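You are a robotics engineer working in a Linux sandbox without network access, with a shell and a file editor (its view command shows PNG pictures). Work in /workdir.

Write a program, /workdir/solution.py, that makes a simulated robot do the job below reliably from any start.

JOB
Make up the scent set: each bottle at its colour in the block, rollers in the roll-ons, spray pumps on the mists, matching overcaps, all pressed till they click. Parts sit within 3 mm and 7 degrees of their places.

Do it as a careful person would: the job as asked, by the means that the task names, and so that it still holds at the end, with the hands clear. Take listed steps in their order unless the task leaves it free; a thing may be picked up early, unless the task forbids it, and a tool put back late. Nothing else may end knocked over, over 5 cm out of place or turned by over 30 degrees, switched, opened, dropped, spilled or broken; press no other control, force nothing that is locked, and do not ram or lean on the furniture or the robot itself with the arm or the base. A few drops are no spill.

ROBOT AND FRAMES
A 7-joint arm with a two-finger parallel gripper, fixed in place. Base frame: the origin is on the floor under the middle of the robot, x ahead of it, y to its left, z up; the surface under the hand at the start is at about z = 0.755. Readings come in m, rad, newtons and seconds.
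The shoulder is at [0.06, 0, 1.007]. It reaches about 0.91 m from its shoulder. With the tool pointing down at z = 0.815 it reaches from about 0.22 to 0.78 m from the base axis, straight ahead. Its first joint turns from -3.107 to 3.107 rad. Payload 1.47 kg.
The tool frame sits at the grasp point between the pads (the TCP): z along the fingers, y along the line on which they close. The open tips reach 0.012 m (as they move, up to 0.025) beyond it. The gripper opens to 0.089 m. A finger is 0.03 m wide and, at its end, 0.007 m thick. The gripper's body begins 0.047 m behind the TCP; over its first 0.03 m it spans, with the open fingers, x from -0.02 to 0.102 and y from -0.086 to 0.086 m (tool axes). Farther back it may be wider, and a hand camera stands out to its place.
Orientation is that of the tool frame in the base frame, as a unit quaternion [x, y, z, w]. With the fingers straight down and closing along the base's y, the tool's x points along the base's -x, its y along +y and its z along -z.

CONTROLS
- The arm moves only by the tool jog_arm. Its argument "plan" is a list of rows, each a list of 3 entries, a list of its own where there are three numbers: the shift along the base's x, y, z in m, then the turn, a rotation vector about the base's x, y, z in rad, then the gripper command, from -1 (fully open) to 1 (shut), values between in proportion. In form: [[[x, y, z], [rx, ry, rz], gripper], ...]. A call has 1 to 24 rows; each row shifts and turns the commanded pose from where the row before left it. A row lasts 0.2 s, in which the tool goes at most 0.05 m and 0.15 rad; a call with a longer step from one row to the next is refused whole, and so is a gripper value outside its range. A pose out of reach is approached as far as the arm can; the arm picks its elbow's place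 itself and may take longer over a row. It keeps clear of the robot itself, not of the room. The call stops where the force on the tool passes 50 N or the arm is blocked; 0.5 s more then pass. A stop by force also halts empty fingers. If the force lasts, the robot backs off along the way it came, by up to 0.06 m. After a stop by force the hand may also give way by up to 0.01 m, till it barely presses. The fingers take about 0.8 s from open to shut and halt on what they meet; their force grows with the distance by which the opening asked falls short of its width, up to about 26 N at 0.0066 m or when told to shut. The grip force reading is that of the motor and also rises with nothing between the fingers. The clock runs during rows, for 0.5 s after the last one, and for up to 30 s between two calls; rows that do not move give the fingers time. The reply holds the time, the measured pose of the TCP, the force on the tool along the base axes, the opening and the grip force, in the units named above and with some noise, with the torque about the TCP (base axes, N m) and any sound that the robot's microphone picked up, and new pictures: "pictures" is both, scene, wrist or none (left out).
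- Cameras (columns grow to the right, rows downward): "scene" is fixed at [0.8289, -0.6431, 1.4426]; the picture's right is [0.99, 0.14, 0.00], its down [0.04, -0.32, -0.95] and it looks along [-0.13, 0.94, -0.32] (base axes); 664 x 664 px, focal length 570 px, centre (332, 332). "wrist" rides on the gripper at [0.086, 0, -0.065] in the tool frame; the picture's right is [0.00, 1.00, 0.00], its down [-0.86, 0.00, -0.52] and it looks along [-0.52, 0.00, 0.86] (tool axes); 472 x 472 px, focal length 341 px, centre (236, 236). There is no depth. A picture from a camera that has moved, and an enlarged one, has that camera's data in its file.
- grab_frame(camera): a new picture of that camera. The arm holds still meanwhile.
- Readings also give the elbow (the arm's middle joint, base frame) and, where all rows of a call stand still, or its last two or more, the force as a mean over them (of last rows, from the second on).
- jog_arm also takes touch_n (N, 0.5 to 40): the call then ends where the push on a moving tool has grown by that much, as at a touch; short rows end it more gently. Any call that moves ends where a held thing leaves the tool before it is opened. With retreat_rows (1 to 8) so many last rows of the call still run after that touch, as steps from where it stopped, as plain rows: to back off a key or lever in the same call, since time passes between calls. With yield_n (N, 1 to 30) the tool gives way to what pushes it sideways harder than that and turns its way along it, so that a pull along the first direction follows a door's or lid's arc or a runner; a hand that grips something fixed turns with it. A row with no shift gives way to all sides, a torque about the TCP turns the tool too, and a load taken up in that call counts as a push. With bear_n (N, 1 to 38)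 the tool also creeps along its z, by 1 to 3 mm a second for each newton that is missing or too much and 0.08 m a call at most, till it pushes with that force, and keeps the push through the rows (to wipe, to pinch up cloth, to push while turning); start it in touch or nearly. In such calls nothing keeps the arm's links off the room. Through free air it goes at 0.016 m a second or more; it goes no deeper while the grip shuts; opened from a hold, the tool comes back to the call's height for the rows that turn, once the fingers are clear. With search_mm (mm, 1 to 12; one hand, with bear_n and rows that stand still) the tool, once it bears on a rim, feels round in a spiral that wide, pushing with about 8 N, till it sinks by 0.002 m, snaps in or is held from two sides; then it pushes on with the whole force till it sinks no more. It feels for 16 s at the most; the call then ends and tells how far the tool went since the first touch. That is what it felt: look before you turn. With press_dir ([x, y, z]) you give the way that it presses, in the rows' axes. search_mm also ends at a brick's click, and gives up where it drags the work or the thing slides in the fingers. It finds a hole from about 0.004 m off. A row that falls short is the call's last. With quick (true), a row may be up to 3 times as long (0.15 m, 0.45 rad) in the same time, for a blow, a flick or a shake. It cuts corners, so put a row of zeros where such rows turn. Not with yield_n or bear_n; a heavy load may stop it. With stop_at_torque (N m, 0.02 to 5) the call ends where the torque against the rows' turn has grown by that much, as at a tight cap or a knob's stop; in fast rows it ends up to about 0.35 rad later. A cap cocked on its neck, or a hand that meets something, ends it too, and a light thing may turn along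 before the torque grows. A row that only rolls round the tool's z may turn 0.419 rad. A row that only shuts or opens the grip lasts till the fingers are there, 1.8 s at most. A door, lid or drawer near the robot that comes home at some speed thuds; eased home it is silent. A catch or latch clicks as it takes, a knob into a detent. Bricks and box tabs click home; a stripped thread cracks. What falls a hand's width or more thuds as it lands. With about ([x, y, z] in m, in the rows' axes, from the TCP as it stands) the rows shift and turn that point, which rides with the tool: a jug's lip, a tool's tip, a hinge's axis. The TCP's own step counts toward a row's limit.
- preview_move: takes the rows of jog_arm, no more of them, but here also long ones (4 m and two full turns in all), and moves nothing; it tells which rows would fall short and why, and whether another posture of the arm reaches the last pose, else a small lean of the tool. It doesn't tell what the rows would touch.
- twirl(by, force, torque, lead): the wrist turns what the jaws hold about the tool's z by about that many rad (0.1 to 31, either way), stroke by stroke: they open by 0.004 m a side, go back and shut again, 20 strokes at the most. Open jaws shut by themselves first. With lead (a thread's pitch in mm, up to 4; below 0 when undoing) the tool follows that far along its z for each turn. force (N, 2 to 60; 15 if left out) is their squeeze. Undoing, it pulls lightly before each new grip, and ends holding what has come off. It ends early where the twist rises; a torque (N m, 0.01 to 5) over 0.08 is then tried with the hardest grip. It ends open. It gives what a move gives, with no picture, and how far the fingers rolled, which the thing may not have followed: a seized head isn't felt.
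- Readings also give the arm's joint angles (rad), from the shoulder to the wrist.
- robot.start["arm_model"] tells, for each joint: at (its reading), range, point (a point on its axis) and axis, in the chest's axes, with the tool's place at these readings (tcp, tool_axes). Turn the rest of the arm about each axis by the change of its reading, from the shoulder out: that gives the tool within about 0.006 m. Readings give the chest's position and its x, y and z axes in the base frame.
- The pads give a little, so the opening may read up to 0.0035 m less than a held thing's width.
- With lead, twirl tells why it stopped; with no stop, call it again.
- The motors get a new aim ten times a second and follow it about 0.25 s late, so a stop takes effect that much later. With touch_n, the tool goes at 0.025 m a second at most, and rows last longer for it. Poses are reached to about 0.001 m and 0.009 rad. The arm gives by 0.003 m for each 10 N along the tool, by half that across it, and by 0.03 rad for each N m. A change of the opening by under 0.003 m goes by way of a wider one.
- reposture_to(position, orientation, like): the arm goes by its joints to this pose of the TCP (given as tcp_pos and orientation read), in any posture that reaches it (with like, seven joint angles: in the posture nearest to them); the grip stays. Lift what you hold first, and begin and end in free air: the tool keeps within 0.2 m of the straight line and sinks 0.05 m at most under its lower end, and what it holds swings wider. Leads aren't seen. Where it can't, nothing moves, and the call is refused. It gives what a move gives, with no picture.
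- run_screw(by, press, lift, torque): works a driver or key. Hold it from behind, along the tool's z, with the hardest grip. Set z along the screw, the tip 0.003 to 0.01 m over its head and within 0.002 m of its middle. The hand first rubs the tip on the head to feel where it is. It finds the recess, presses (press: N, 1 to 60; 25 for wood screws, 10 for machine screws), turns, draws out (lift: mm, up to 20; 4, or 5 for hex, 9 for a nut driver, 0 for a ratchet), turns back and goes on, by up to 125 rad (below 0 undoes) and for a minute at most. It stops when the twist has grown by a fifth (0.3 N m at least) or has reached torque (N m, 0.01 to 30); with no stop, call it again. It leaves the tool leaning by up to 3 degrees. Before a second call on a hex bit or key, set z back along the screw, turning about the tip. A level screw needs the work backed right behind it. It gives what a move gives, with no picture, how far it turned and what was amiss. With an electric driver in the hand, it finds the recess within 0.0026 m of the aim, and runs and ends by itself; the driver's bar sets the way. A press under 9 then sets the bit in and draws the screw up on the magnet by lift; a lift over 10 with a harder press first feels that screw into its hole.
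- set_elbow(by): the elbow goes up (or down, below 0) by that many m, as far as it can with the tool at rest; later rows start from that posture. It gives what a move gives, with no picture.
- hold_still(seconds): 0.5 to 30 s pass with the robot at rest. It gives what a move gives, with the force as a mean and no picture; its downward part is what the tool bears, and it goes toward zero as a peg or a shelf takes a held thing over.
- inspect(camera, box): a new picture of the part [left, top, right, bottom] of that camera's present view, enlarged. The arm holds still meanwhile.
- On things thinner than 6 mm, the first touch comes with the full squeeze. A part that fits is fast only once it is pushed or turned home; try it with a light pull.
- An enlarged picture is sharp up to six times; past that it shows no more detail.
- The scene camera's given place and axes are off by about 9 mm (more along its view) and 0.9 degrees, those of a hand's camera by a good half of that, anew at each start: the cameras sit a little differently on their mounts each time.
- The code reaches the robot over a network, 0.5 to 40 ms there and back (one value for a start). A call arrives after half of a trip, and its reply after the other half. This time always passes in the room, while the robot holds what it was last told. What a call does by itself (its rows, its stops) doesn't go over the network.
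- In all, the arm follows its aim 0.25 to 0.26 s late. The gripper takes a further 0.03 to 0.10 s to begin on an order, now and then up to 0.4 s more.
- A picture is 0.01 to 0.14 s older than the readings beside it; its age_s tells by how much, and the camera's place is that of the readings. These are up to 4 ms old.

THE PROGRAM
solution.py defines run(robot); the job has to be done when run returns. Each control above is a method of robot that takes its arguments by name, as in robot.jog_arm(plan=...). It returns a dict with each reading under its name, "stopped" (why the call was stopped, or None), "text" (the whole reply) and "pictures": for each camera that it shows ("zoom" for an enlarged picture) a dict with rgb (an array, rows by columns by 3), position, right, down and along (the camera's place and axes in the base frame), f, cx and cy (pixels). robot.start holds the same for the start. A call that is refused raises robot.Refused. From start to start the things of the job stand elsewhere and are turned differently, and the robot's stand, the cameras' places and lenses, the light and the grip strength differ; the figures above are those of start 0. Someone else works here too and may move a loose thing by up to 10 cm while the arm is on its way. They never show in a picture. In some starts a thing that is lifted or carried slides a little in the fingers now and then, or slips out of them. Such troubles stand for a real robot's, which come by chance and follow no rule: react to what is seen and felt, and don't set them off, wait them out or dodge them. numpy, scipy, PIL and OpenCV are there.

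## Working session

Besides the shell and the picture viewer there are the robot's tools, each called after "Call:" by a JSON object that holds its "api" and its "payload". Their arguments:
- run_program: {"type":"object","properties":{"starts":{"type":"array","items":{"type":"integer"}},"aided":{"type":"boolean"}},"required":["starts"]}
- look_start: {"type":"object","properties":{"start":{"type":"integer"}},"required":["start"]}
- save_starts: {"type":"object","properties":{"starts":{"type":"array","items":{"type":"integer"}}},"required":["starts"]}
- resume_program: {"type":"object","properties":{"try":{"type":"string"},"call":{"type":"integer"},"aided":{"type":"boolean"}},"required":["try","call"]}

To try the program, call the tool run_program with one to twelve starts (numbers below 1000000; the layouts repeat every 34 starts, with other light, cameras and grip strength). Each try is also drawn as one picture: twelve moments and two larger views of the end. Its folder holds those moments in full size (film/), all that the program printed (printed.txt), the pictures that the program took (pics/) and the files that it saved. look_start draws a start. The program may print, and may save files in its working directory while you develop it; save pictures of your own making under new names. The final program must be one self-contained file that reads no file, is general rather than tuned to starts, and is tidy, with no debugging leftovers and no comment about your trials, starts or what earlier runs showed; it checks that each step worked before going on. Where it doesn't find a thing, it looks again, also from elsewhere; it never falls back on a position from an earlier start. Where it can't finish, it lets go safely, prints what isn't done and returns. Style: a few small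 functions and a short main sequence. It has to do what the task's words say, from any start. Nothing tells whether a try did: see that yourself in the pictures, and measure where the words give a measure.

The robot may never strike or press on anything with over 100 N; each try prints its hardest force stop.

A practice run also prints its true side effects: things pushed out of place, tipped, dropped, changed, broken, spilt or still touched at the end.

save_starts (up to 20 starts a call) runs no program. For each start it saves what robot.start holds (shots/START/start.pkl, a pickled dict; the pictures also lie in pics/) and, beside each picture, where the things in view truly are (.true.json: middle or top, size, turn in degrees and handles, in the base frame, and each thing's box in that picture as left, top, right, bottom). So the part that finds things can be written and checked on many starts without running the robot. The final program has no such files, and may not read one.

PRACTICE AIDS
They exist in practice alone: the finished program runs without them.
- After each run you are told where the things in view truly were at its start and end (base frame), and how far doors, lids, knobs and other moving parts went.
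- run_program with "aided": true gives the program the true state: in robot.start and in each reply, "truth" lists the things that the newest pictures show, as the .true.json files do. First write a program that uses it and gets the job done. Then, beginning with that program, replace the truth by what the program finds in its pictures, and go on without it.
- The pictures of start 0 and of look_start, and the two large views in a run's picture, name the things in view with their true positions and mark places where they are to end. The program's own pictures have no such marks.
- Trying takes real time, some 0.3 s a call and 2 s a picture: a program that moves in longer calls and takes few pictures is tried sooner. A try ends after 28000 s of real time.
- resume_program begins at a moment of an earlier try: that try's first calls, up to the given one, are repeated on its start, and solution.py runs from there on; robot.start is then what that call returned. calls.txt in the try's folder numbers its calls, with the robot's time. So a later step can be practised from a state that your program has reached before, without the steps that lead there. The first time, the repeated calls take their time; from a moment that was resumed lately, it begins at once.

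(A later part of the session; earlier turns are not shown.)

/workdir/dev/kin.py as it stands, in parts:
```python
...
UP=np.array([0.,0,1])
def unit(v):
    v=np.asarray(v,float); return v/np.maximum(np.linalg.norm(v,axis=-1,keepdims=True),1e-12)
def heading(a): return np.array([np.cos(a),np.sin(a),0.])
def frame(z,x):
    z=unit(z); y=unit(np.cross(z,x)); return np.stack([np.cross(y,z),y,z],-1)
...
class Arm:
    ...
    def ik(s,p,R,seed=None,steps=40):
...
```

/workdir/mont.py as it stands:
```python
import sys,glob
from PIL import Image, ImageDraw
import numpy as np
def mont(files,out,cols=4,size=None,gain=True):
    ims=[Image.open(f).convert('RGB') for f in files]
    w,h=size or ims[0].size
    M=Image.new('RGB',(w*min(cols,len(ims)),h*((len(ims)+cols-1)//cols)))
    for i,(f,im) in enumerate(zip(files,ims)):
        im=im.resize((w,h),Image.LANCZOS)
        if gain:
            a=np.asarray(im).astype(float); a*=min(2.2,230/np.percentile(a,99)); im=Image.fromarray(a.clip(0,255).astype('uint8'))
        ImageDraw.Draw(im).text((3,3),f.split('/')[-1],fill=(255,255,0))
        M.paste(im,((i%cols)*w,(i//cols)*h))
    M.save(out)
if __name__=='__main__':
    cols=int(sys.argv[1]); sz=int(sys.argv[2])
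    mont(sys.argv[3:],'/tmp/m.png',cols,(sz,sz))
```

Call:
{"api": "run_program", "payload": {"starts": [0], "aided": true}}

```text
start 0: the program ran to its end; ended at 74 s after 56 calls; force stops 0; side effects: none; picture: runs/005_start0/film.png
truly, at the start (base frame, m): walnut scent block middle [0.376, 0.459, 0.768], turned -39.0 degrees; pink scent bottle middle [0.132, 0.656, 0.794], turned 108.0 degrees; blue scent bottle middle [0.222, 0.436, 0.785], turned 60.0 degrees; yellow scent bottle middle [0.235, 0.706, 0.794], turned 112.0 degrees; purple scent bottle middle [0.182, 0.488, 0.785], turned 106.0 degrees; green scent bottle middle [0.024, 0.643, 0.785], turned -49.0 degrees; roller ball plug middle [0.346, 0.331, 0.767], turned -105.0 degrees; spray pump middle [0.528, 0.11, 0.764], turned 17.0 degrees; roller ball plug middle [0.717, 0.279, 0.762], turned 3.0 degrees; spray pump middle [0.622, 0.082, 0.765], turned -69.0 degrees; roller ball plug middle [0.509, 0.454, 0.767], turned -120.0 degrees; pink overcap middle [0.629, 0.196, 0.78], turned 63.0 degrees; blue overcap middle [0.554, 0.316, 0.782], turned -130.0 degrees; yellow overcap middle [0.679, 0.164, 0.78], turned -44.0 degrees; purple overcap middle [0.624, 0.321, 0.773], turned 73.0 degrees; green overcap middle [0.573, 0.243, 0.78], turned -49.0 degrees
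truly, at the end (base frame, m): walnut scent block middle [0.376, 0.459, 0.768], turned -39.0 degrees; pink scent bottle middle [0.132, 0.656, 0.794], turned 108.0 degrees; blue scent bottle middle [0.222, 0.436, 0.785], turned 60.0 degrees; yellow scent bottle middle [0.235, 0.706, 0.794], turned 112.0 degrees; purple scent bottle middle [0.182, 0.488, 0.785], turned 106.0 degrees; green scent bottle middle [0.024, 0.643, 0.785], turned -49.0 degrees; roller ball plug middle [0.346, 0.331, 0.767], turned -105.0 degrees; spray pump middle [0.528, 0.11, 0.764], turned 17.0 degrees; roller ball plug middle [0.717, 0.279, 0.762], turned 3.0 degrees; spray pump middle [0.619, 0.092, 0.764], turned -67.0 degrees; roller ball plug middle [0.509, 0.454, 0.767], turned -120.0 degrees; pink overcap middle [0.642, 0.249, 0.78], turned 82.0 degrees; blue overcap middle [0.543, 0.362, 0.767], turned 156.0 degrees; yellow overcap middle [0.7, 0.235, 0.78], turned -25.0 degrees; purple overcap middle [0.625, 0.323, 0.773], turned 73.0 degrees; green overcap middle [0.574, 0.273, 0.78], turned -29.0 degrees
  ]
blue overcap0 5.07 times; it has an f, cx and cy of its own
err [ 0.0003 -0.0001  0.0001] [ 0.0005  0.0007 -0.0005] None dq 1.12 sim 2.1 real 1.3 [ 0.44  0.05 -0.    2.44 -0.    0.11  0.  ] [-0.08 -0.    0.08 -0.   -0.01  0.    0.01]
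green overcap0 5.07 times; it has an f, cx and cy of its own
err [-0.0004  0.0002 -0.0007] [-0.0011  0.0007  0.0028] None dq 1.40 sim 2.3 real 1.6 [ 0.44  0.49 -0.    2.8   0.   -1.29  0.  ] [-0.  0.  0.  0. -0. -0. -0.]
green overcap0 5.06 times; it has an f, cx and cy of its own
err [-0.0001  0.0001  0.0007] [-0.      0.0006 -0.0026] None dq 2.43 sim 3.6 real 3.2 [ 0.61  0.48 -0.05  1.59 -0.14  1.14 -1.11] [-0.05 -0.    0.06 -0.   -0.03  0.01  0.02]
green overcap0 5.09 times; it has an f, cx and cy of its own
err [-0.0004  0.0003 -0.0004] [ 0.0018 -0.0023  0.001 ] None dq 2.21 sim 3.2 real 2.4 [0.28 0.48 0.05 1.59 0.14 1.14 1.11] [ 0.01 -0.   -0.01  0.01  0.01 -0.01 -0.01]
green overcap0 5.06 times; it has an f, cx and cy of its own
err [-0.0006  0.     -0.0003] [-0.0046 -0.0059 -0.0026] None dq 0.90 sim 1.8 real 1.3 [ 0.95 -0.07  0.02  2.44 -0.15  0.23  0.21] [-0.13 -0.    0.13 -0.    0.   -0.    0.  ]
block 1.24 times; it has an f, cx and cy of its own
err [ 0.     -0.0005 -0.0001] [-0.0021  0.0027 -0.0011] None dq 1.19 sim 2.1 real 1.6 [ 1.05  0.12  0.05  2.94  0.22 -0.96 -0.03] [-0.1  -0.    0.11  0.    0.01  0.01 -0.02]
block 1.25 times; it has an f, cx and cy of its own
err [ 0.0005 -0.      0.0002] [ 0.002  -0.0023  0.0006] None dq 2.06 sim 3.1 real 2.7 [ 1.02  0.34  0.01  1.7   0.04  1.1  -1.38] [-0.06 -0.    0.07  0.   -0.03 -0.01  0.02]
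block 1.25 times; it has an f, cx and cy of its own
err [ 0.0002 -0.0006 -0.0001] [ 0.0012  0.0021 -0.0011] None dq 2.89 sim 4.1 real 3.1 [ 0.91  0.32 -0.01  1.72 -0.04  1.1   1.52] [ 0.02 -0.   -0.02  0.    0.01 -0.   -0.01]
block 1.25 times; it has an f, cx and cy of its own
err [ 0.0001 -0.0002 -0.0002] [-0.0062 -0.0008  0.0019] None dq 1.44 sim 2.4 real 1.9 [ 0.97  0.31 -0.    1.76 -0.01  0.93  0.07] [-0.04  0.    0.04 -0.   -0.02  0.01  0.01]
block 1.24 times; it has an f, cx and cy of its own
clock: 73.6
tcp_pos: [0.3943, 0.4817, 0.94]
orientation: [0.898, 0.435, 0.063, -0.028]
ft_force: [0.2, 0.1, 0.1]
wrist_torque: [-0.02, -0.01, 0.02]
gripper_width: 0.0886
grasp_force: 0.0
joint angles: [0.932, 0.309, 0.042, 1.761, -0.031, 0.934, 0.086]
elbow: [0.1421, 0.1109, 1.2704]
chest position: [0.0, -0.0001, 1.0071]
chest axes: [[1.0, 0.0, 0.0], [0.0, 1.0, 0.0], [0.0, 0.0, 1.0]]
```

```bash
cd /workdir; cut -c1-220 runs/005_start0/printed.txt | head -40; awk '$9>5' /tmp/top.log | grep -v PID | head -8; python3 mont.py 5 380 $(ls runs/005_start0/pics/*zoom.png | head -20)
```

```text
err [-0.0001 -0.0004  0.0004] [ 0.003  -0.0005  0.0003] None dq 1.98 sim 3.0 real 2.1 [ 1.21 -0.3   0.    2.79 -0.    0.11  0.  ] [-0.02 -0.    0.02  0.    0.03 -0.   -0.02]
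blue scent bottle0 3.82 times; it has an f, cx and cy of its own
no ik [[ 1.21513541e+00  5.13056532e-01  1.92399380e-04  3.05905000e+00
   5.55152551e-04 -1.55806000e+00  1.60638044e-05]] [0.16349446]
err [ 0.0002 -0.     -0.0003] [-0.004 -0.001 -0.   ] None dq 1.04 sim 2.0 real 1.7 [ 1.39  0.15 -0.02  2.04 -0.17  1.02 -1.06] [-0.06  0.    0.06 -0.   -0.01  0.01  0.01]
blue scent bottle0 3.80 times; it has an f, cx and cy of its own
err [ 0.0001 -0.0001 -0.0003] [ 0.0012  0.0005 -0.0014] None dq 2.10 sim 3.2 real 2.1 [1.04 0.15 0.02 2.04 0.17 1.02 1.06] [ 0.04 -0.   -0.05  0.    0.01 -0.   -0.01]
blue scent bottle0 3.81 times; it has an f, cx and cy of its own
err [-0.0004 -0.0003  0.0002] [ 0.0044 -0.0012 -0.001 ] None dq 1.05 sim 2.0 real 1.8 [ 0.86 -0.35  0.    2.9  -0.    0.05  0.  ] [-0. -0.  0.  0.  0. -0.  0.]
roller ball plug0 6.10 times; it has an f, cx and cy of its own
no ik [[ 8.58995808e-01  7.11629577e-01 -2.10810586e-04  3.05905000e+00
   8.07188693e-04 -1.55806000e+00  4.95808483e-04]] [0.16349448]
err [ 0.0002  0.0001 -0.0002] [-0.001  -0.0031 -0.003 ] None dq 1.03 sim 1.9 real 1.3 [ 1.03  0.09 -0.01  2.17 -0.17  0.95 -1.03] [ 0.01  0.   -0.01 -0.   -0.   -0.    0.  ]
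roller ball plug0 6.08 times; it has an f, cx and cy of its own
err [0.0004 0.0001 0.    ] [ 0.0031 -0.0025  0.0007] None dq 2.06 sim 3.1 real 1.9 [0.68 0.09 0.01 2.17 0.17 0.95 1.03] [ 0.03 -0.   -0.03  0.    0.01 -0.   -0.01]
roller ball plug0 6.10 times; it has an f, cx and cy of its own
err [0.0002 0.0005 0.0003] [0.0012 0.0041 0.0027] None dq 1.03 sim 2.0 real 1.6 [ 0.23 -0.18  0.    2.76 -0.    0.02  0.  ] [ 0.03  0.   -0.03 -0.   -0.03  0.01  0.02]
spray pump0 3.17 times; it has an f, cx and cy of its own
no ik [[ 2.31402512e-01  6.29296406e-01  8.96377731e-05  2.99885424e+00
   8.65071744e-04 -1.55806000e+00  2.35416663e-04]] [0.18138861]
err [-0.0002  0.0006 -0.0004] [0.0034 0.0042 0.0041] None dq 1.07 sim 2.0 real 1.3 [ 0.41  0.23 -0.03  2.01 -0.17  0.98 -1.06] [-0.03  0.    0.03 -0.   -0.    0.   -0.  ]
spray pump0 3.17 times; it has an f, cx and cy of its own
err [ 0.0001 -0.0002  0.0001] [0.0045 0.0001 0.0016] None dq 2.12 sim 3.1 real 2.5 [0.06 0.23 0.03 2.01 0.17 0.98 1.06] [ 0.05  0.   -0.05  0.    0.02  0.   -0.01]
spray pump0 3.17 times; it has an f, cx and cy of its own
err [0.0001 0.0001 0.0002] [0.0024 0.0004 0.0033] None dq 1.04 sim 2.1 real 1.3 [ 0.15  0.08 -0.    2.45 -0.    0.06  0.  ] [-0.09  0.    0.09 -0.   -0.01  0.    0.  ]
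spray pump1 3.17 times; it has an f, cx and cy of its own
err [-0.0006  0.0004 -0.0007] [-0.0052  0.0054 -0.0005] None dq 1.40 sim 2.4 real 1.9 [ 0.15  0.57 -0.    2.77  0.   -1.34  0.  ] [-0.01 -0.    0.01  0.    0.    0.01 -0.01]
spray pump1 3.16 times; it has an f, cx and cy of its own
err [-0.0001  0.0001  0.0005] [-0.0027  0.     -0.0019] None dq 2.43 sim 3.5 real 5.5 [ 0.31  0.5  -0.05  1.6  -0.14  1.1  -1.11] [-0.03 -0.    0.04 -0.   -0.02  0.    0.02]
spray pump1 3.18 times; it has an f, cx and cy of its own
err [-0.0001 -0.0006 -0.0004] [ 0.0031  0.0053 -0.0039] None dq 2.20 sim 3.3 real 2.6 [-0.02  0.5   0.05  1.6   0.14  1.1   1.11] [ 0.01  0.   -0.02 -0.01  0.01  0.01 -0.01]
spray pump1 3.17 times; it has an f, cx and cy of its own
err [-0.0001  0.0005  0.0001] [-0.0005 -0.0012 -0.0005] None dq 1.10 sim 2.0 real 1.4 [ 0.4   0.49 -0.    1.87 -0.    0.24  0.  ] [-0.   -0.    0.    0.   -0.01 -0.    0.01]
roller ball plug1 6.10 times; it has an f, cx and cy of its own
err [-0.0003  0.0005  0.0002] [-0.0024  0.0014  0.0038] None dq 1.23 sim 2.1 real 1.4 [ 0.4   0.7  -0.    2.29  0.   -0.99  0.  ] [ 0.01 -0.   -0.01  0.   -0.01  0.01  0.01]
roller ball plug1 6.09 times; it has an f, cx and cy of its own
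no ik [[ 0.5407583   1.18291351 -0.11874045  0.46143878 -0.03437441  1.52903321
  -1.20769919]] [0.64847343]
no ik [[0.2631767  1.18306973 0.11729478 0.46106405 0.03566122 1.52915438
  1.20764255]] [0.64847553]
 1284 agent     20   0  252384  74976  34124 R   9.7   1.8   0:01.27 python3.13
  441 root      20   0   40988  24032   5536 S   9.8   0.6   0:09.31 python3.13
```

View /tmp/m.png

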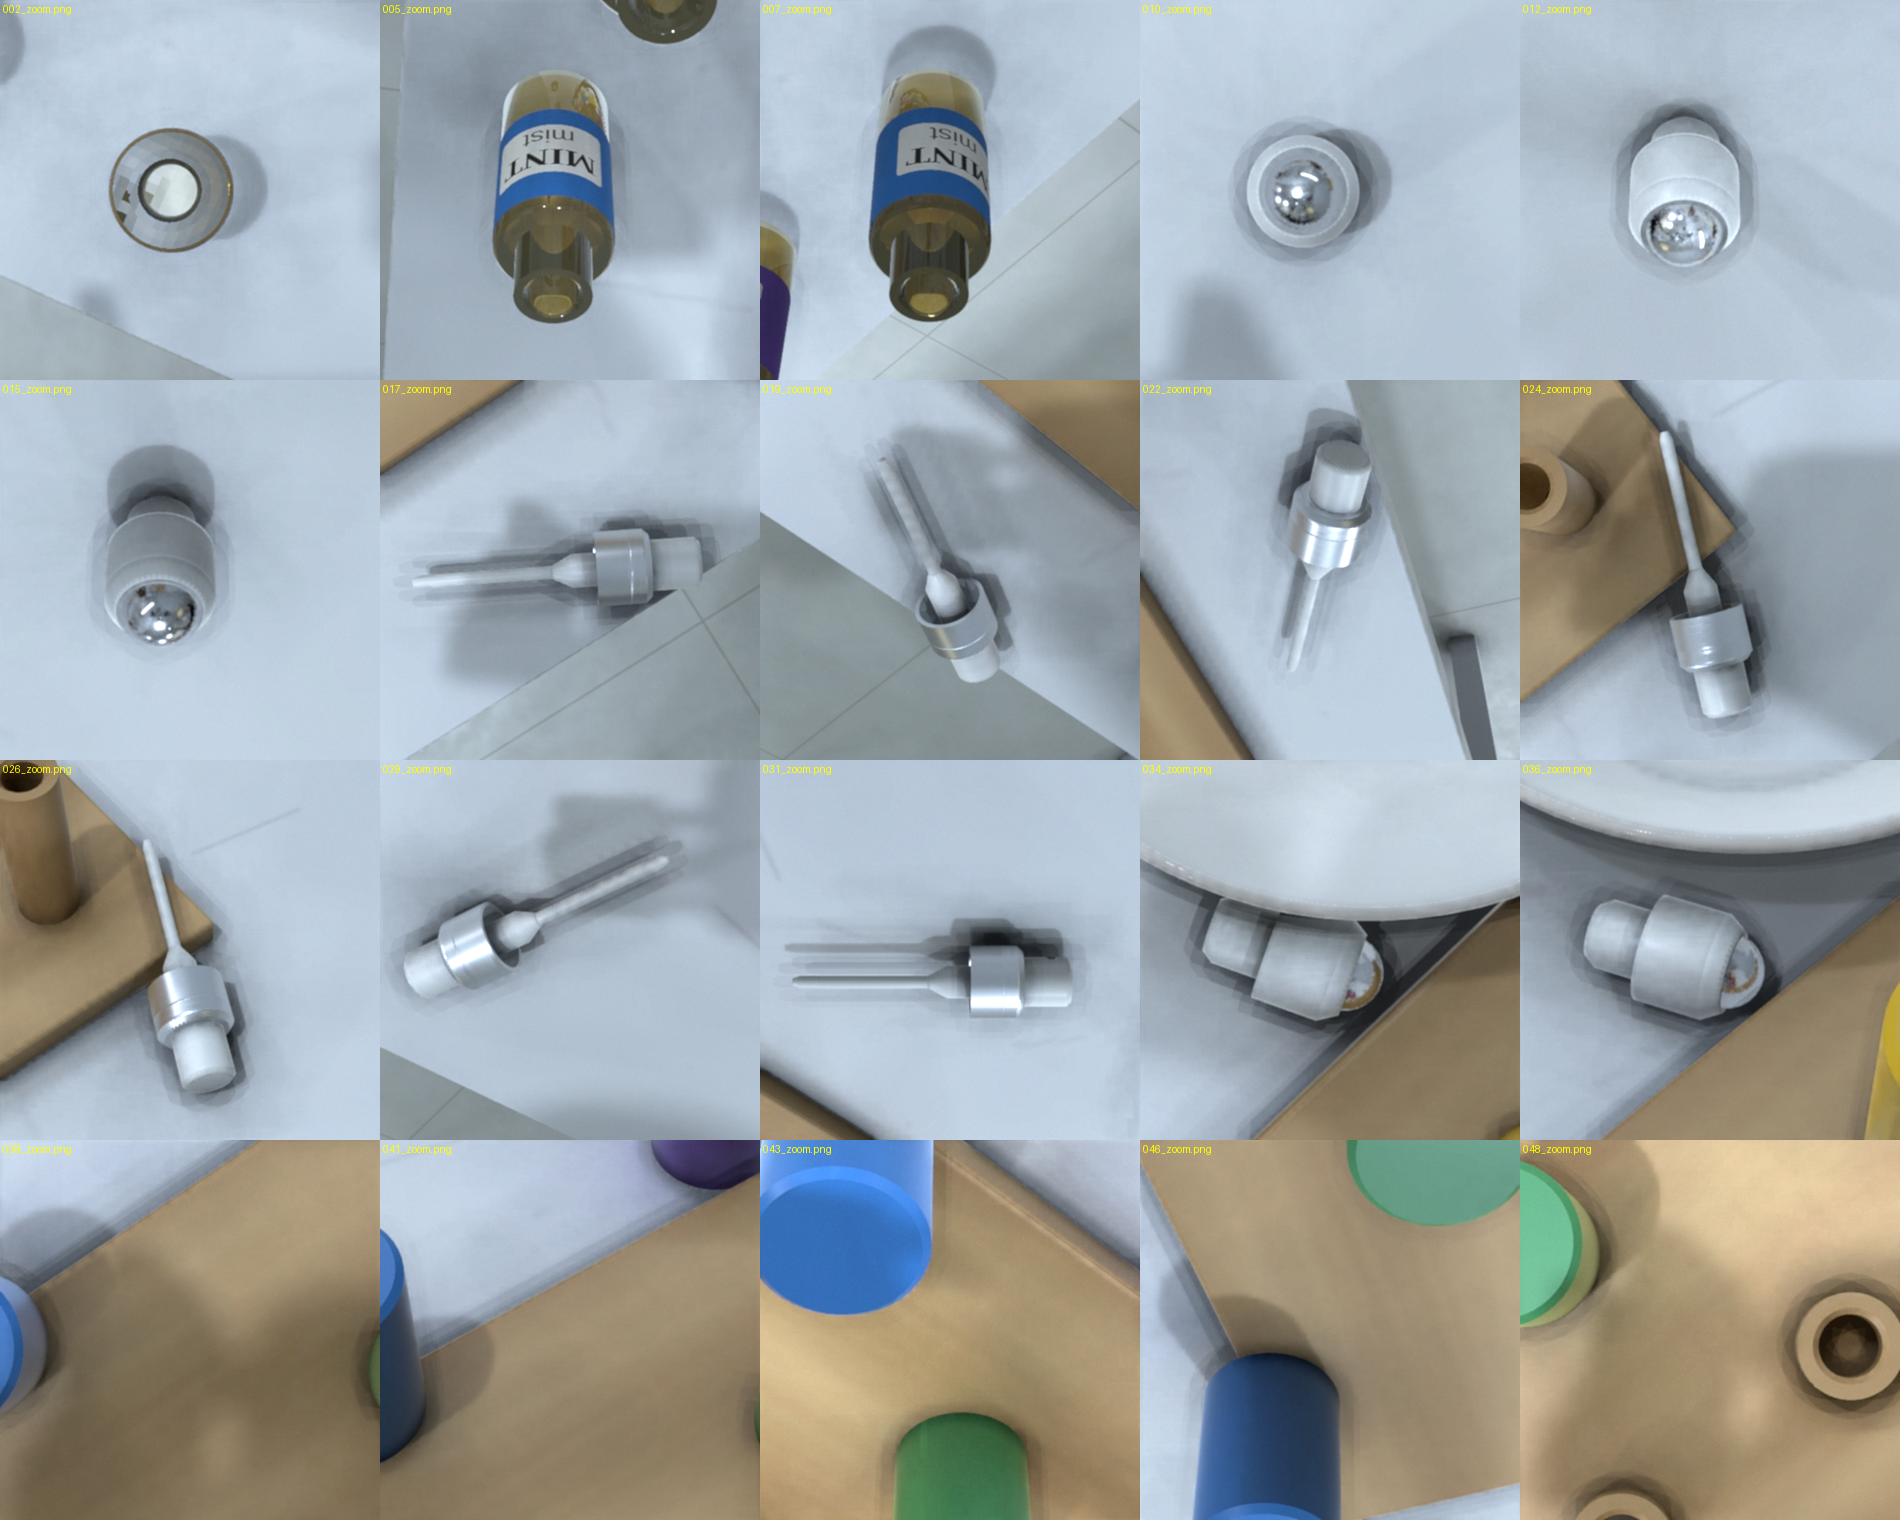

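View /workdir/runs/005_start0/film.png

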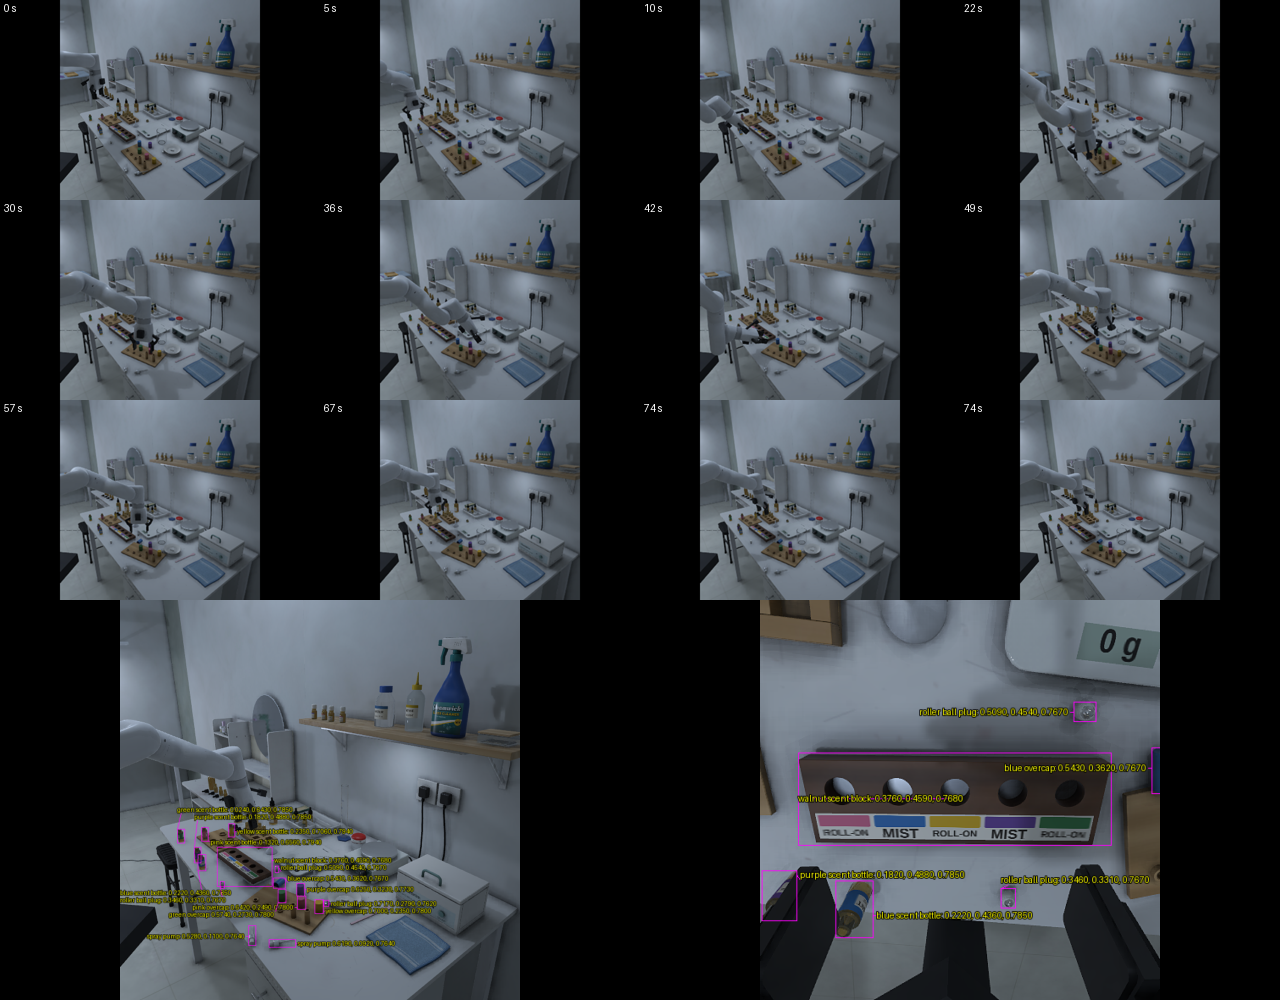

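```bash
cd /workdir; python3 mont.py 3 640 $(ls runs/005_start0/pics/*zoom.png | tail -5) runs/005_start0/pics/005_zoom.png
```

```text
(no output)
```

View /tmp/m.png

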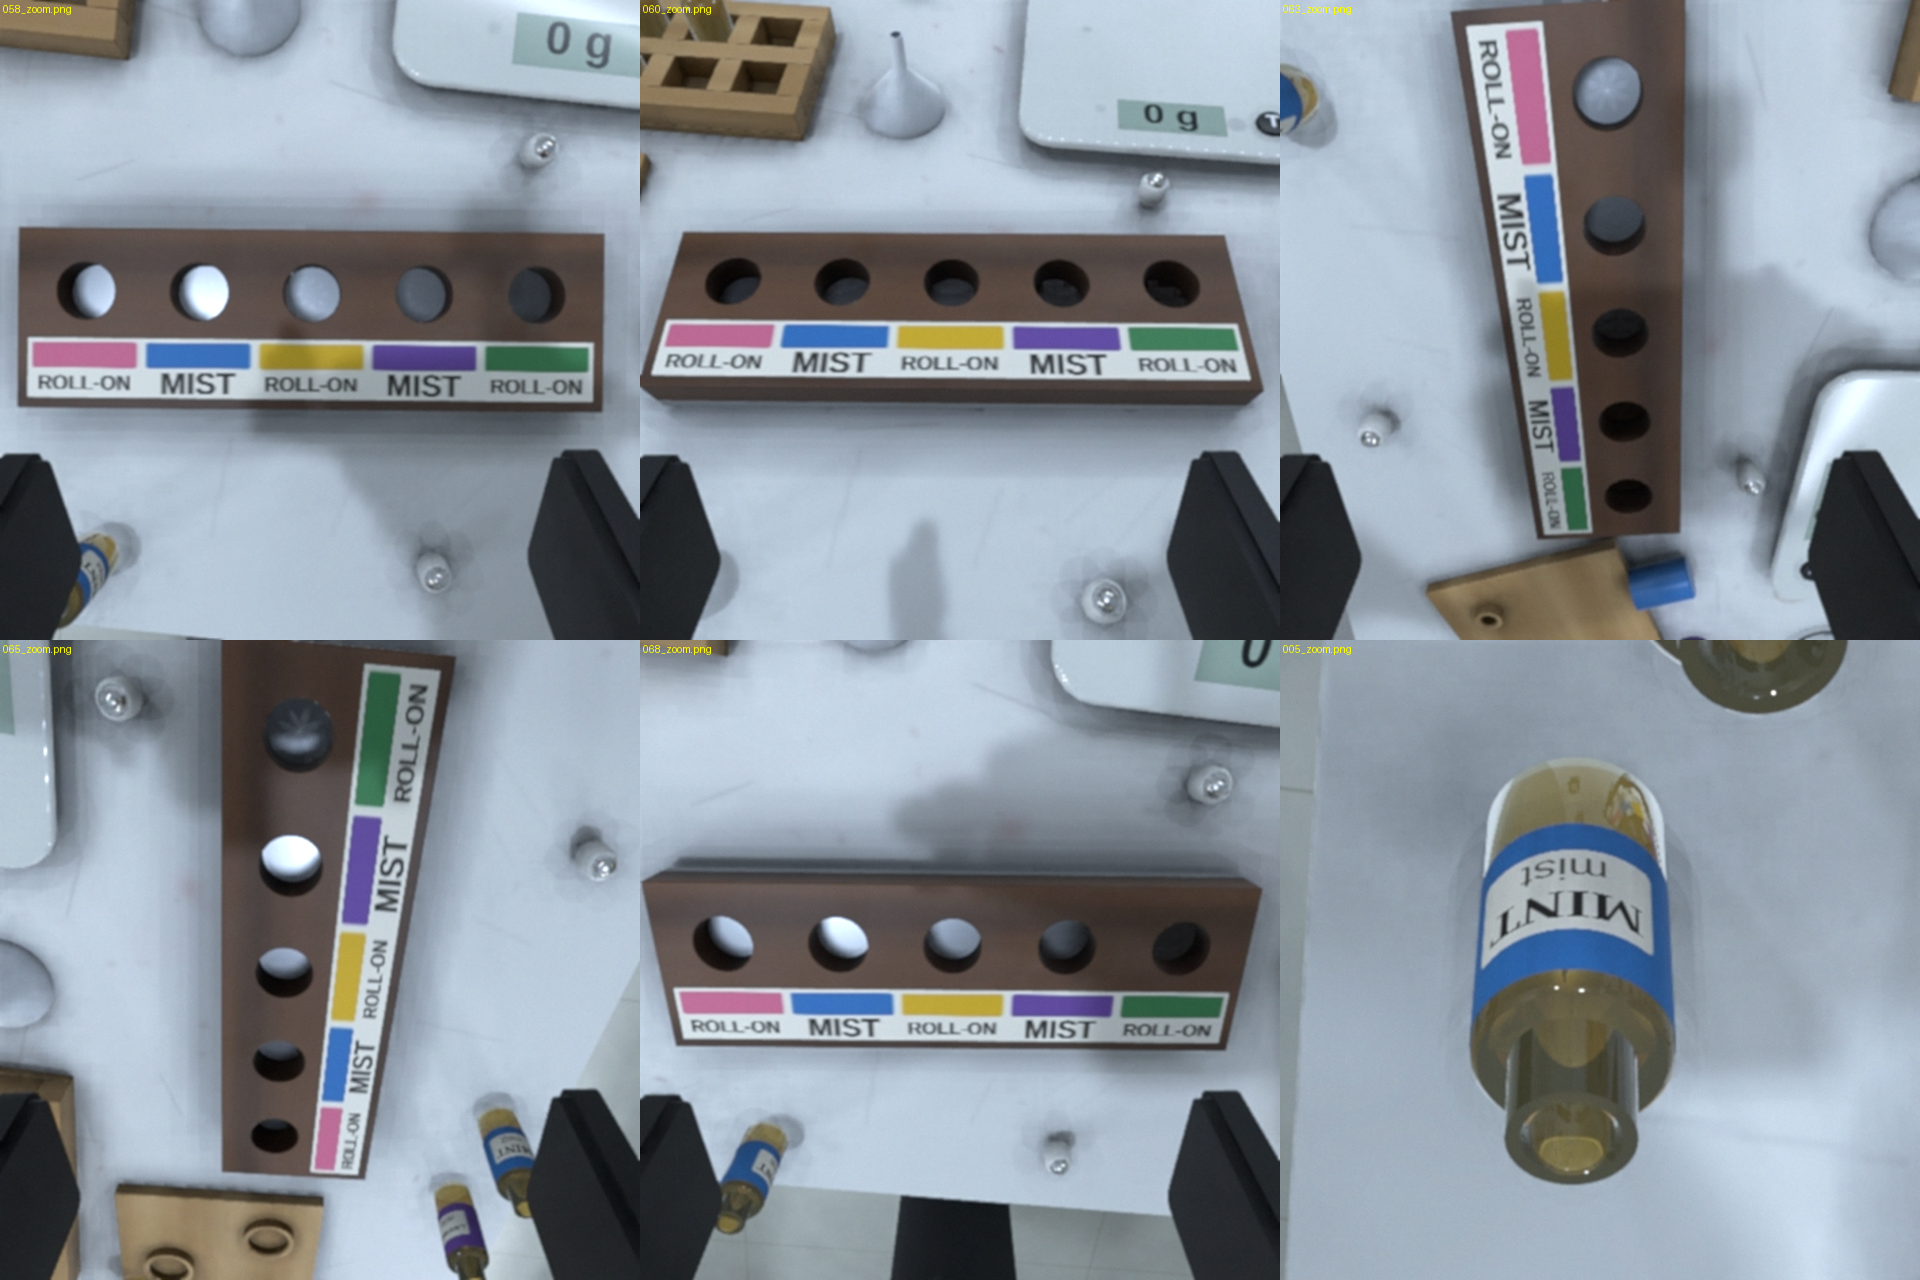

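```bash
cd /workdir; cat > solution.py <<'E'
import numpy as np, os, sys, time, pickle
sys.path.insert(0,'/workdir/dev')
from kin import *
CAM=np.array([0.086,0,-0.065]); AL=unit([-0.516,0,0.8565])
def run(robot):
    st=robot.start; cur=[st]; truth=st['truth']; arm=Arm(st); log=[]; t0=time.time()
    def goto(p,R):
        q,ok,span=arm.ik(p,R)
        if not ok[0]: print('no ik',q,span); return False
        try: s=robot.reposture_to(position=list(p),orientation=list(Rot.from_matrix(R).as_quat()),like=list(q[0]))
        except robot.Refused as e: print('refused',e); return False
        cur[0]=s
        return True
    def look(c,az,tilt,name):
        a=tilt+np.radians(31.07); z=heading(az)*np.sin(a)-UP*np.cos(a); x=heading(az)*np.cos(a)+UP*np.sin(a)
        R=frame(z,x)
        if goto(c-R@CAM,R):
            r=robot.grab_frame(camera='wrist'); log.append((name,r['pictures']['wrist'],{k:cur[0][k] for k in('tcp_pos','orientation')},r['truth']))
    base=np.array([0.06,0,1.055])
    for a in np.radians(np.linspace(-5,97,7)): look(base+0.45*heading(a),a,np.radians(14),'survey')
    for a in np.radians(np.linspace(100,-8,10)): look(base+0.72*heading(a),a,np.radians(-16),'survey')
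    c=np.array([o for o in truth if 'block' in o['name']][0]['centre']); az=np.arctan2(c[1],c[0]-0.06)
    for da,tilt in [(1.9,-0.45),(0,-0.1),(-1.9,-0.45)]:
        look(c-0.3*(heading(az+da)*np.sin(tilt)-UP*np.cos(tilt)),az+da,tilt,'block')
    pickle.dump(log,open('log.pkl','wb')); print(time.time()-t0)
E
```

```text
(no output)
```

Call:
{"api": "run_program", "payload": {"starts": [0,5,6,7], "aided": true}}

```text
start 0: the program ran to its end; ended at 33 s after 40 calls; force stops 0; side effects: none; picture: runs/006_start0/film.png
truly, at the start (base frame, m): walnut scent block middle [0.376, 0.459, 0.768], turned -39.0 degrees; pink scent bottle middle [0.132, 0.656, 0.794], turned 108.0 degrees; blue scent bottle middle [0.222, 0.436, 0.785], turned 60.0 degrees; yellow scent bottle middle [0.235, 0.706, 0.794], turned 112.0 degrees; purple scent bottle middle [0.182, 0.488, 0.785], turned 106.0 degrees; green scent bottle middle [0.024, 0.643, 0.785], turned -49.0 degrees; roller ball plug middle [0.346, 0.331, 0.767], turned -105.0 degrees; spray pump middle [0.528, 0.11, 0.764], turned 17.0 degrees; roller ball plug middle [0.717, 0.279, 0.762], turned 3.0 degrees; spray pump middle [0.622, 0.082, 0.765], turned -69.0 degrees; roller ball plug middle [0.509, 0.454, 0.767], turned -120.0 degrees; pink overcap middle [0.629, 0.196, 0.78], turned 63.0 degrees; blue overcap middle [0.554, 0.316, 0.782], turned -130.0 degrees; yellow overcap middle [0.679, 0.164, 0.78], turned -44.0 degrees; purple overcap middle [0.624, 0.321, 0.773], turned 73.0 degrees; green overcap middle [0.573, 0.243, 0.78], turned -49.0 degrees
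truly, at the end (base frame, m): walnut scent block middle [0.376, 0.459, 0.768], turned -39.0 degrees; pink scent bottle middle [0.132, 0.656, 0.794], turned 108.0 degrees; blue scent bottle middle [0.222, 0.436, 0.785], turned 60.0 degrees; yellow scent bottle middle [0.235, 0.706, 0.794], turned 112.0 degrees; purple scent bottle middle [0.182, 0.488, 0.785], turned 106.0 degrees; green scent bottle middle [0.024, 0.643, 0.785], turned -49.0 degrees; roller ball plug middle [0.346, 0.331, 0.767], turned -105.0 degrees; spray pump middle [0.528, 0.11, 0.764], turned 17.0 degrees; roller ball plug middle [0.717, 0.279, 0.762], turned 3.0 degrees; spray pump middle [0.622, 0.082, 0.765], turned -69.0 degrees; roller ball plug middle [0.509, 0.454, 0.767], turned -120.0 degrees; pink overcap middle [0.629, 0.196, 0.78], turned 63.0 degrees; blue overcap middle [0.554, 0.316, 0.782], turned -130.0 degrees; yellow overcap middle [0.679, 0.164, 0.78], turned -44.0 degrees; purple overcap middle [0.624, 0.321, 0.773], turned 73.0 degrees; green overcap middle [0.573, 0.243, 0.78], turned -49.0 degrees
50.91430377960205

start 5: the program ran to its end; ended at 36 s after 40 calls; force stops 0; side effects: none; picture: runs/006_start5/film.png
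truly, at the start (base frame, m): walnut scent block middle [0.425, 0.511, 0.768], turned -41.0 degrees; pink scent bottle middle [0.285, 0.787, 0.767], turned 149.0 degrees; blue scent bottle middle [0.255, 0.537, 0.785], turned -134.0 degrees; yellow scent bottle middle [0.278, 0.672, 0.794], turned -44.0 degrees; purple scent bottle middle [0.167, 0.628, 0.767], turned -43.0 degrees; green scent bottle middle [0.198, 0.588, 0.785], turned 121.0 degrees; roller ball plug middle [0.38, 0.425, 0.767], turned -25.0 degrees; spray pump middle [0.62, 0.252, 0.773], turned 48.0 degrees; roller ball plug middle [0.703, 0.11, 0.767], turned 76.0 degrees; spray pump middle [0.649, 0.16, 0.779], turned -29.0 degrees; roller ball plug middle [0.46, 0.283, 0.767], turned 42.0 degrees; pink overcap middle [0.685, 0.254, 0.78], turned -45.0 degrees; blue overcap middle [0.57, 0.387, 0.782], turned -13.0 degrees; yellow overcap middle [0.695, 0.208, 0.78], turned -61.0 degrees; purple overcap middle [0.646, 0.409, 0.773], turned -61.0 degrees; green overcap middle [0.691, 0.352, 0.771], turned -172.0 degrees
truly, at the end (base frame, m): walnut scent block middle [0.425, 0.511, 0.768], turned -41.0 degrees; pink scent bottle middle [0.285, 0.787, 0.767], turned 149.0 degrees; blue scent bottle middle [0.255, 0.537, 0.785], turned -134.0 degrees; yellow scent bottle middle [0.278, 0.672, 0.794], turned -44.0 degrees; purple scent bottle middle [0.167, 0.628, 0.767], turned -43.0 degrees; green scent bottle middle [0.198, 0.588, 0.785], turned 121.0 degrees; roller ball plug middle [0.38, 0.425, 0.767], turned -25.0 degrees; spray pump middle [0.62, 0.252, 0.773], turned 48.0 degrees; roller ball plug middle [0.703, 0.11, 0.767], turned 76.0 degrees; spray pump middle [0.649, 0.16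, 0.779], turned -29.0 degrees; roller ball plug middle [0.46, 0.283, 0.767], turned 42.0 degrees; pink overcap middle [0.685, 0.254, 0.78], turned -45.0 degrees; blue overcap middle [0.57, 0.387, 0.782], turned -13.0 degrees; yellow overcap middle [0.695, 0.208, 0.78], turned -61.0 degrees; purple overcap middle [0.646, 0.409, 0.773], turned -61.0 degrees; green overcap middle [0.691, 0.352, 0.771], turned -172.0 degrees
51.41638231277466

start 6: the program ran to its end; ended at 34 s after 40 calls; force stops 0; side effects: none; picture: runs/006_start6/film.png
truly, at the start (base frame, m): walnut scent block middle [0.423, 0.448, 0.768], turned -40.0 degrees; pink scent bottle middle [0.261, 0.747, 0.767], turned -45.0 degrees; blue scent bottle middle [0.27, 0.444, 0.785], turned 170.0 degrees; yellow scent bottle middle [0.284, 0.619, 0.794], turned -45.0 degrees; purple scent bottle middle [0.122, 0.586, 0.767], turned 133.0 degrees; green scent bottle middle [0.111, 0.687, 0.767], turned -136.0 degrees; roller ball plug middle [0.537, 0.224, 0.767], turned -18.0 degrees; spray pump middle [0.605, 0.14, 0.764], turned -43.0 degrees; roller ball plug middle [0.496, 0.511, 0.767], turned -143.0 degrees; spray pump middle [0.638, 0.106, 0.764], turned -5.0 degrees; roller ball plug middle [0.445, 0.288, 0.767], turned 176.0 degrees; pink overcap middle [0.716, 0.221, 0.78], turned -45.0 degrees; blue overcap middle [0.674, 0.359, 0.773], turned -167.0 degrees; yellow overcap middle [0.826, 0.172, 0.767], turned -94.0 degrees; purple overcap middle [0.645, 0.292, 0.782], turned -45.0 degrees; green overcap middle [0.749, 0.265, 0.771], turned 141.0 degrees
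truly, at the end (base frame, m): walnut scent block middle [0.423, 0.448, 0.768], turned -40.0 degrees; pink scent bottle middle [0.261, 0.747, 0.767], turned -45.0 degrees; blue scent bottle middle [0.27, 0.444, 0.785], turned 170.0 degrees; yellow scent bottle middle [0.284, 0.619, 0.794], turned -45.0 degrees; purple scent bottle middle [0.122, 0.586, 0.767], turned 133.0 degrees; green scent bottle middle [0.111, 0.687, 0.767], turned -136.0 degrees; roller ball plug middle [0.537, 0.224, 0.767], turned -18.0 degrees; spray pump middle [0.605, 0.14, 0.764], turned -43.0 degrees; roller ball plug middle [0.496, 0.511, 0.767], turned -143.0 degrees; spray pump middle [0.638, 0.106, 0.764], turned -5.0 degrees; roller ball plug middle [0.445, 0.288, 0.767], turned 176.0 degrees; pink overcap middle [0.716, 0.221, 0.78], turned -45.0 degrees; blue overcap middle [0.674, 0.359, 0.773], turned -167.0 degrees; yellow overcap middle [0.826, 0.172, 0.767], turned -94.0 degrees; purple overcap middle [0.645, 0.292, 0.782], turned -45.0 degrees; green overcap middle [0.749, 0.265, 0.771], turned 141.0 degrees
51.27754855155945

start 7: the program ran to its end; ended at 32 s after 40 calls; force stops 0; side effects: none; picture: runs/006_start7/film.png
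truly, at the start (base frame, m): walnut scent block middle [0.402, 0.382, 0.768], turned -39.0 degrees; pink scent bottle middle [0.219, 0.62, 0.794], turned -48.0 degrees; blue scent bottle middle [0.308, 0.341, 0.785], turned -58.0 degrees; yellow scent bottle middle [0.228, 0.573, 0.794], turned 55.0 degrees; purple scent bottle middle [0.097, 0.549, 0.785], turned -174.0 degrees; green scent bottle middle [0.133, 0.518, 0.785], turned 43.0 degrees; roller ball plug middle [0.367, 0.302, 0.767], turned 79.0 degrees; spray pump middle [0.581, 0.075, 0.766], turned -66.0 degrees; roller ball plug middle [0.485, 0.148, 0.767], turned 163.0 degrees; spray pump middle [0.606, 0.06, 0.77], turned -22.0 degrees; roller ball plug middle [0.577, 0.0, 0.767], turned -45.0 degrees; pink overcap middle [0.69, 0.186, 0.771], turned 64.0 degrees; blue overcap middle [0.621, 0.283, 0.773], turned -68.0 degrees; yellow overcap middle [0.68, 0.115, 0.78], turned -45.0 degrees; purple overcap middle [0.574, 0.221, 0.782], turned -45.0 degrees; green overcap middle [0.609, 0.186, 0.78], turned -45.0 degrees
truly, at the end (base frame, m): walnut scent block middle [0.402, 0.382, 0.768], turned -39.0 degrees; pink scent bottle middle [0.219, 0.62, 0.794], turned -48.0 degrees; blue scent bottle middle [0.308, 0.341, 0.785], turned -58.0 degrees; yellow scent bottle middle [0.228, 0.573, 0.794], turned 55.0 degrees; purple scent bottle middle [0.097, 0.549, 0.785], turned -174.0 degrees; green scent bottle middle [0.133, 0.518, 0.785], turned 43.0 degrees; roller ball plug middle [0.367, 0.302, 0.767], turned 79.0 degrees; spray pump middle [0.581, 0.075, 0.766], turned -66.0 degrees; roller ball plug middle [0.485, 0.148, 0.767], turned 163.0 degrees; spray pump middle [0.606, 0.06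, 0.77], turned -22.0 degrees; roller ball plug middle [0.577, 0.0, 0.767], turned -45.0 degrees; pink overcap middle [0.69, 0.186, 0.771], turned 64.0 degrees; blue overcap middle [0.621, 0.283, 0.773], turned -68.0 degrees; yellow overcap middle [0.68, 0.115, 0.78], turned -45.0 degrees; purple overcap middle [0.574, 0.221, 0.782], turned -45.0 degrees; green overcap middle [0.609, 0.186, 0.78], turned -45.0 degrees
50.21241211891174
```

```bash
cd /workdir; ls runs; cat runs/*start5/printed.txt
```

```text
002_start1
004_start0
005_start0
006_start0
006_start5
006_start6
006_start7
51.41638231277466
```

```bash
cd /workdir; python3 mont.py 5 400 $(ls runs/006_start5/pics/*wrist.png | tail -20)
```

```text
(no output)
```

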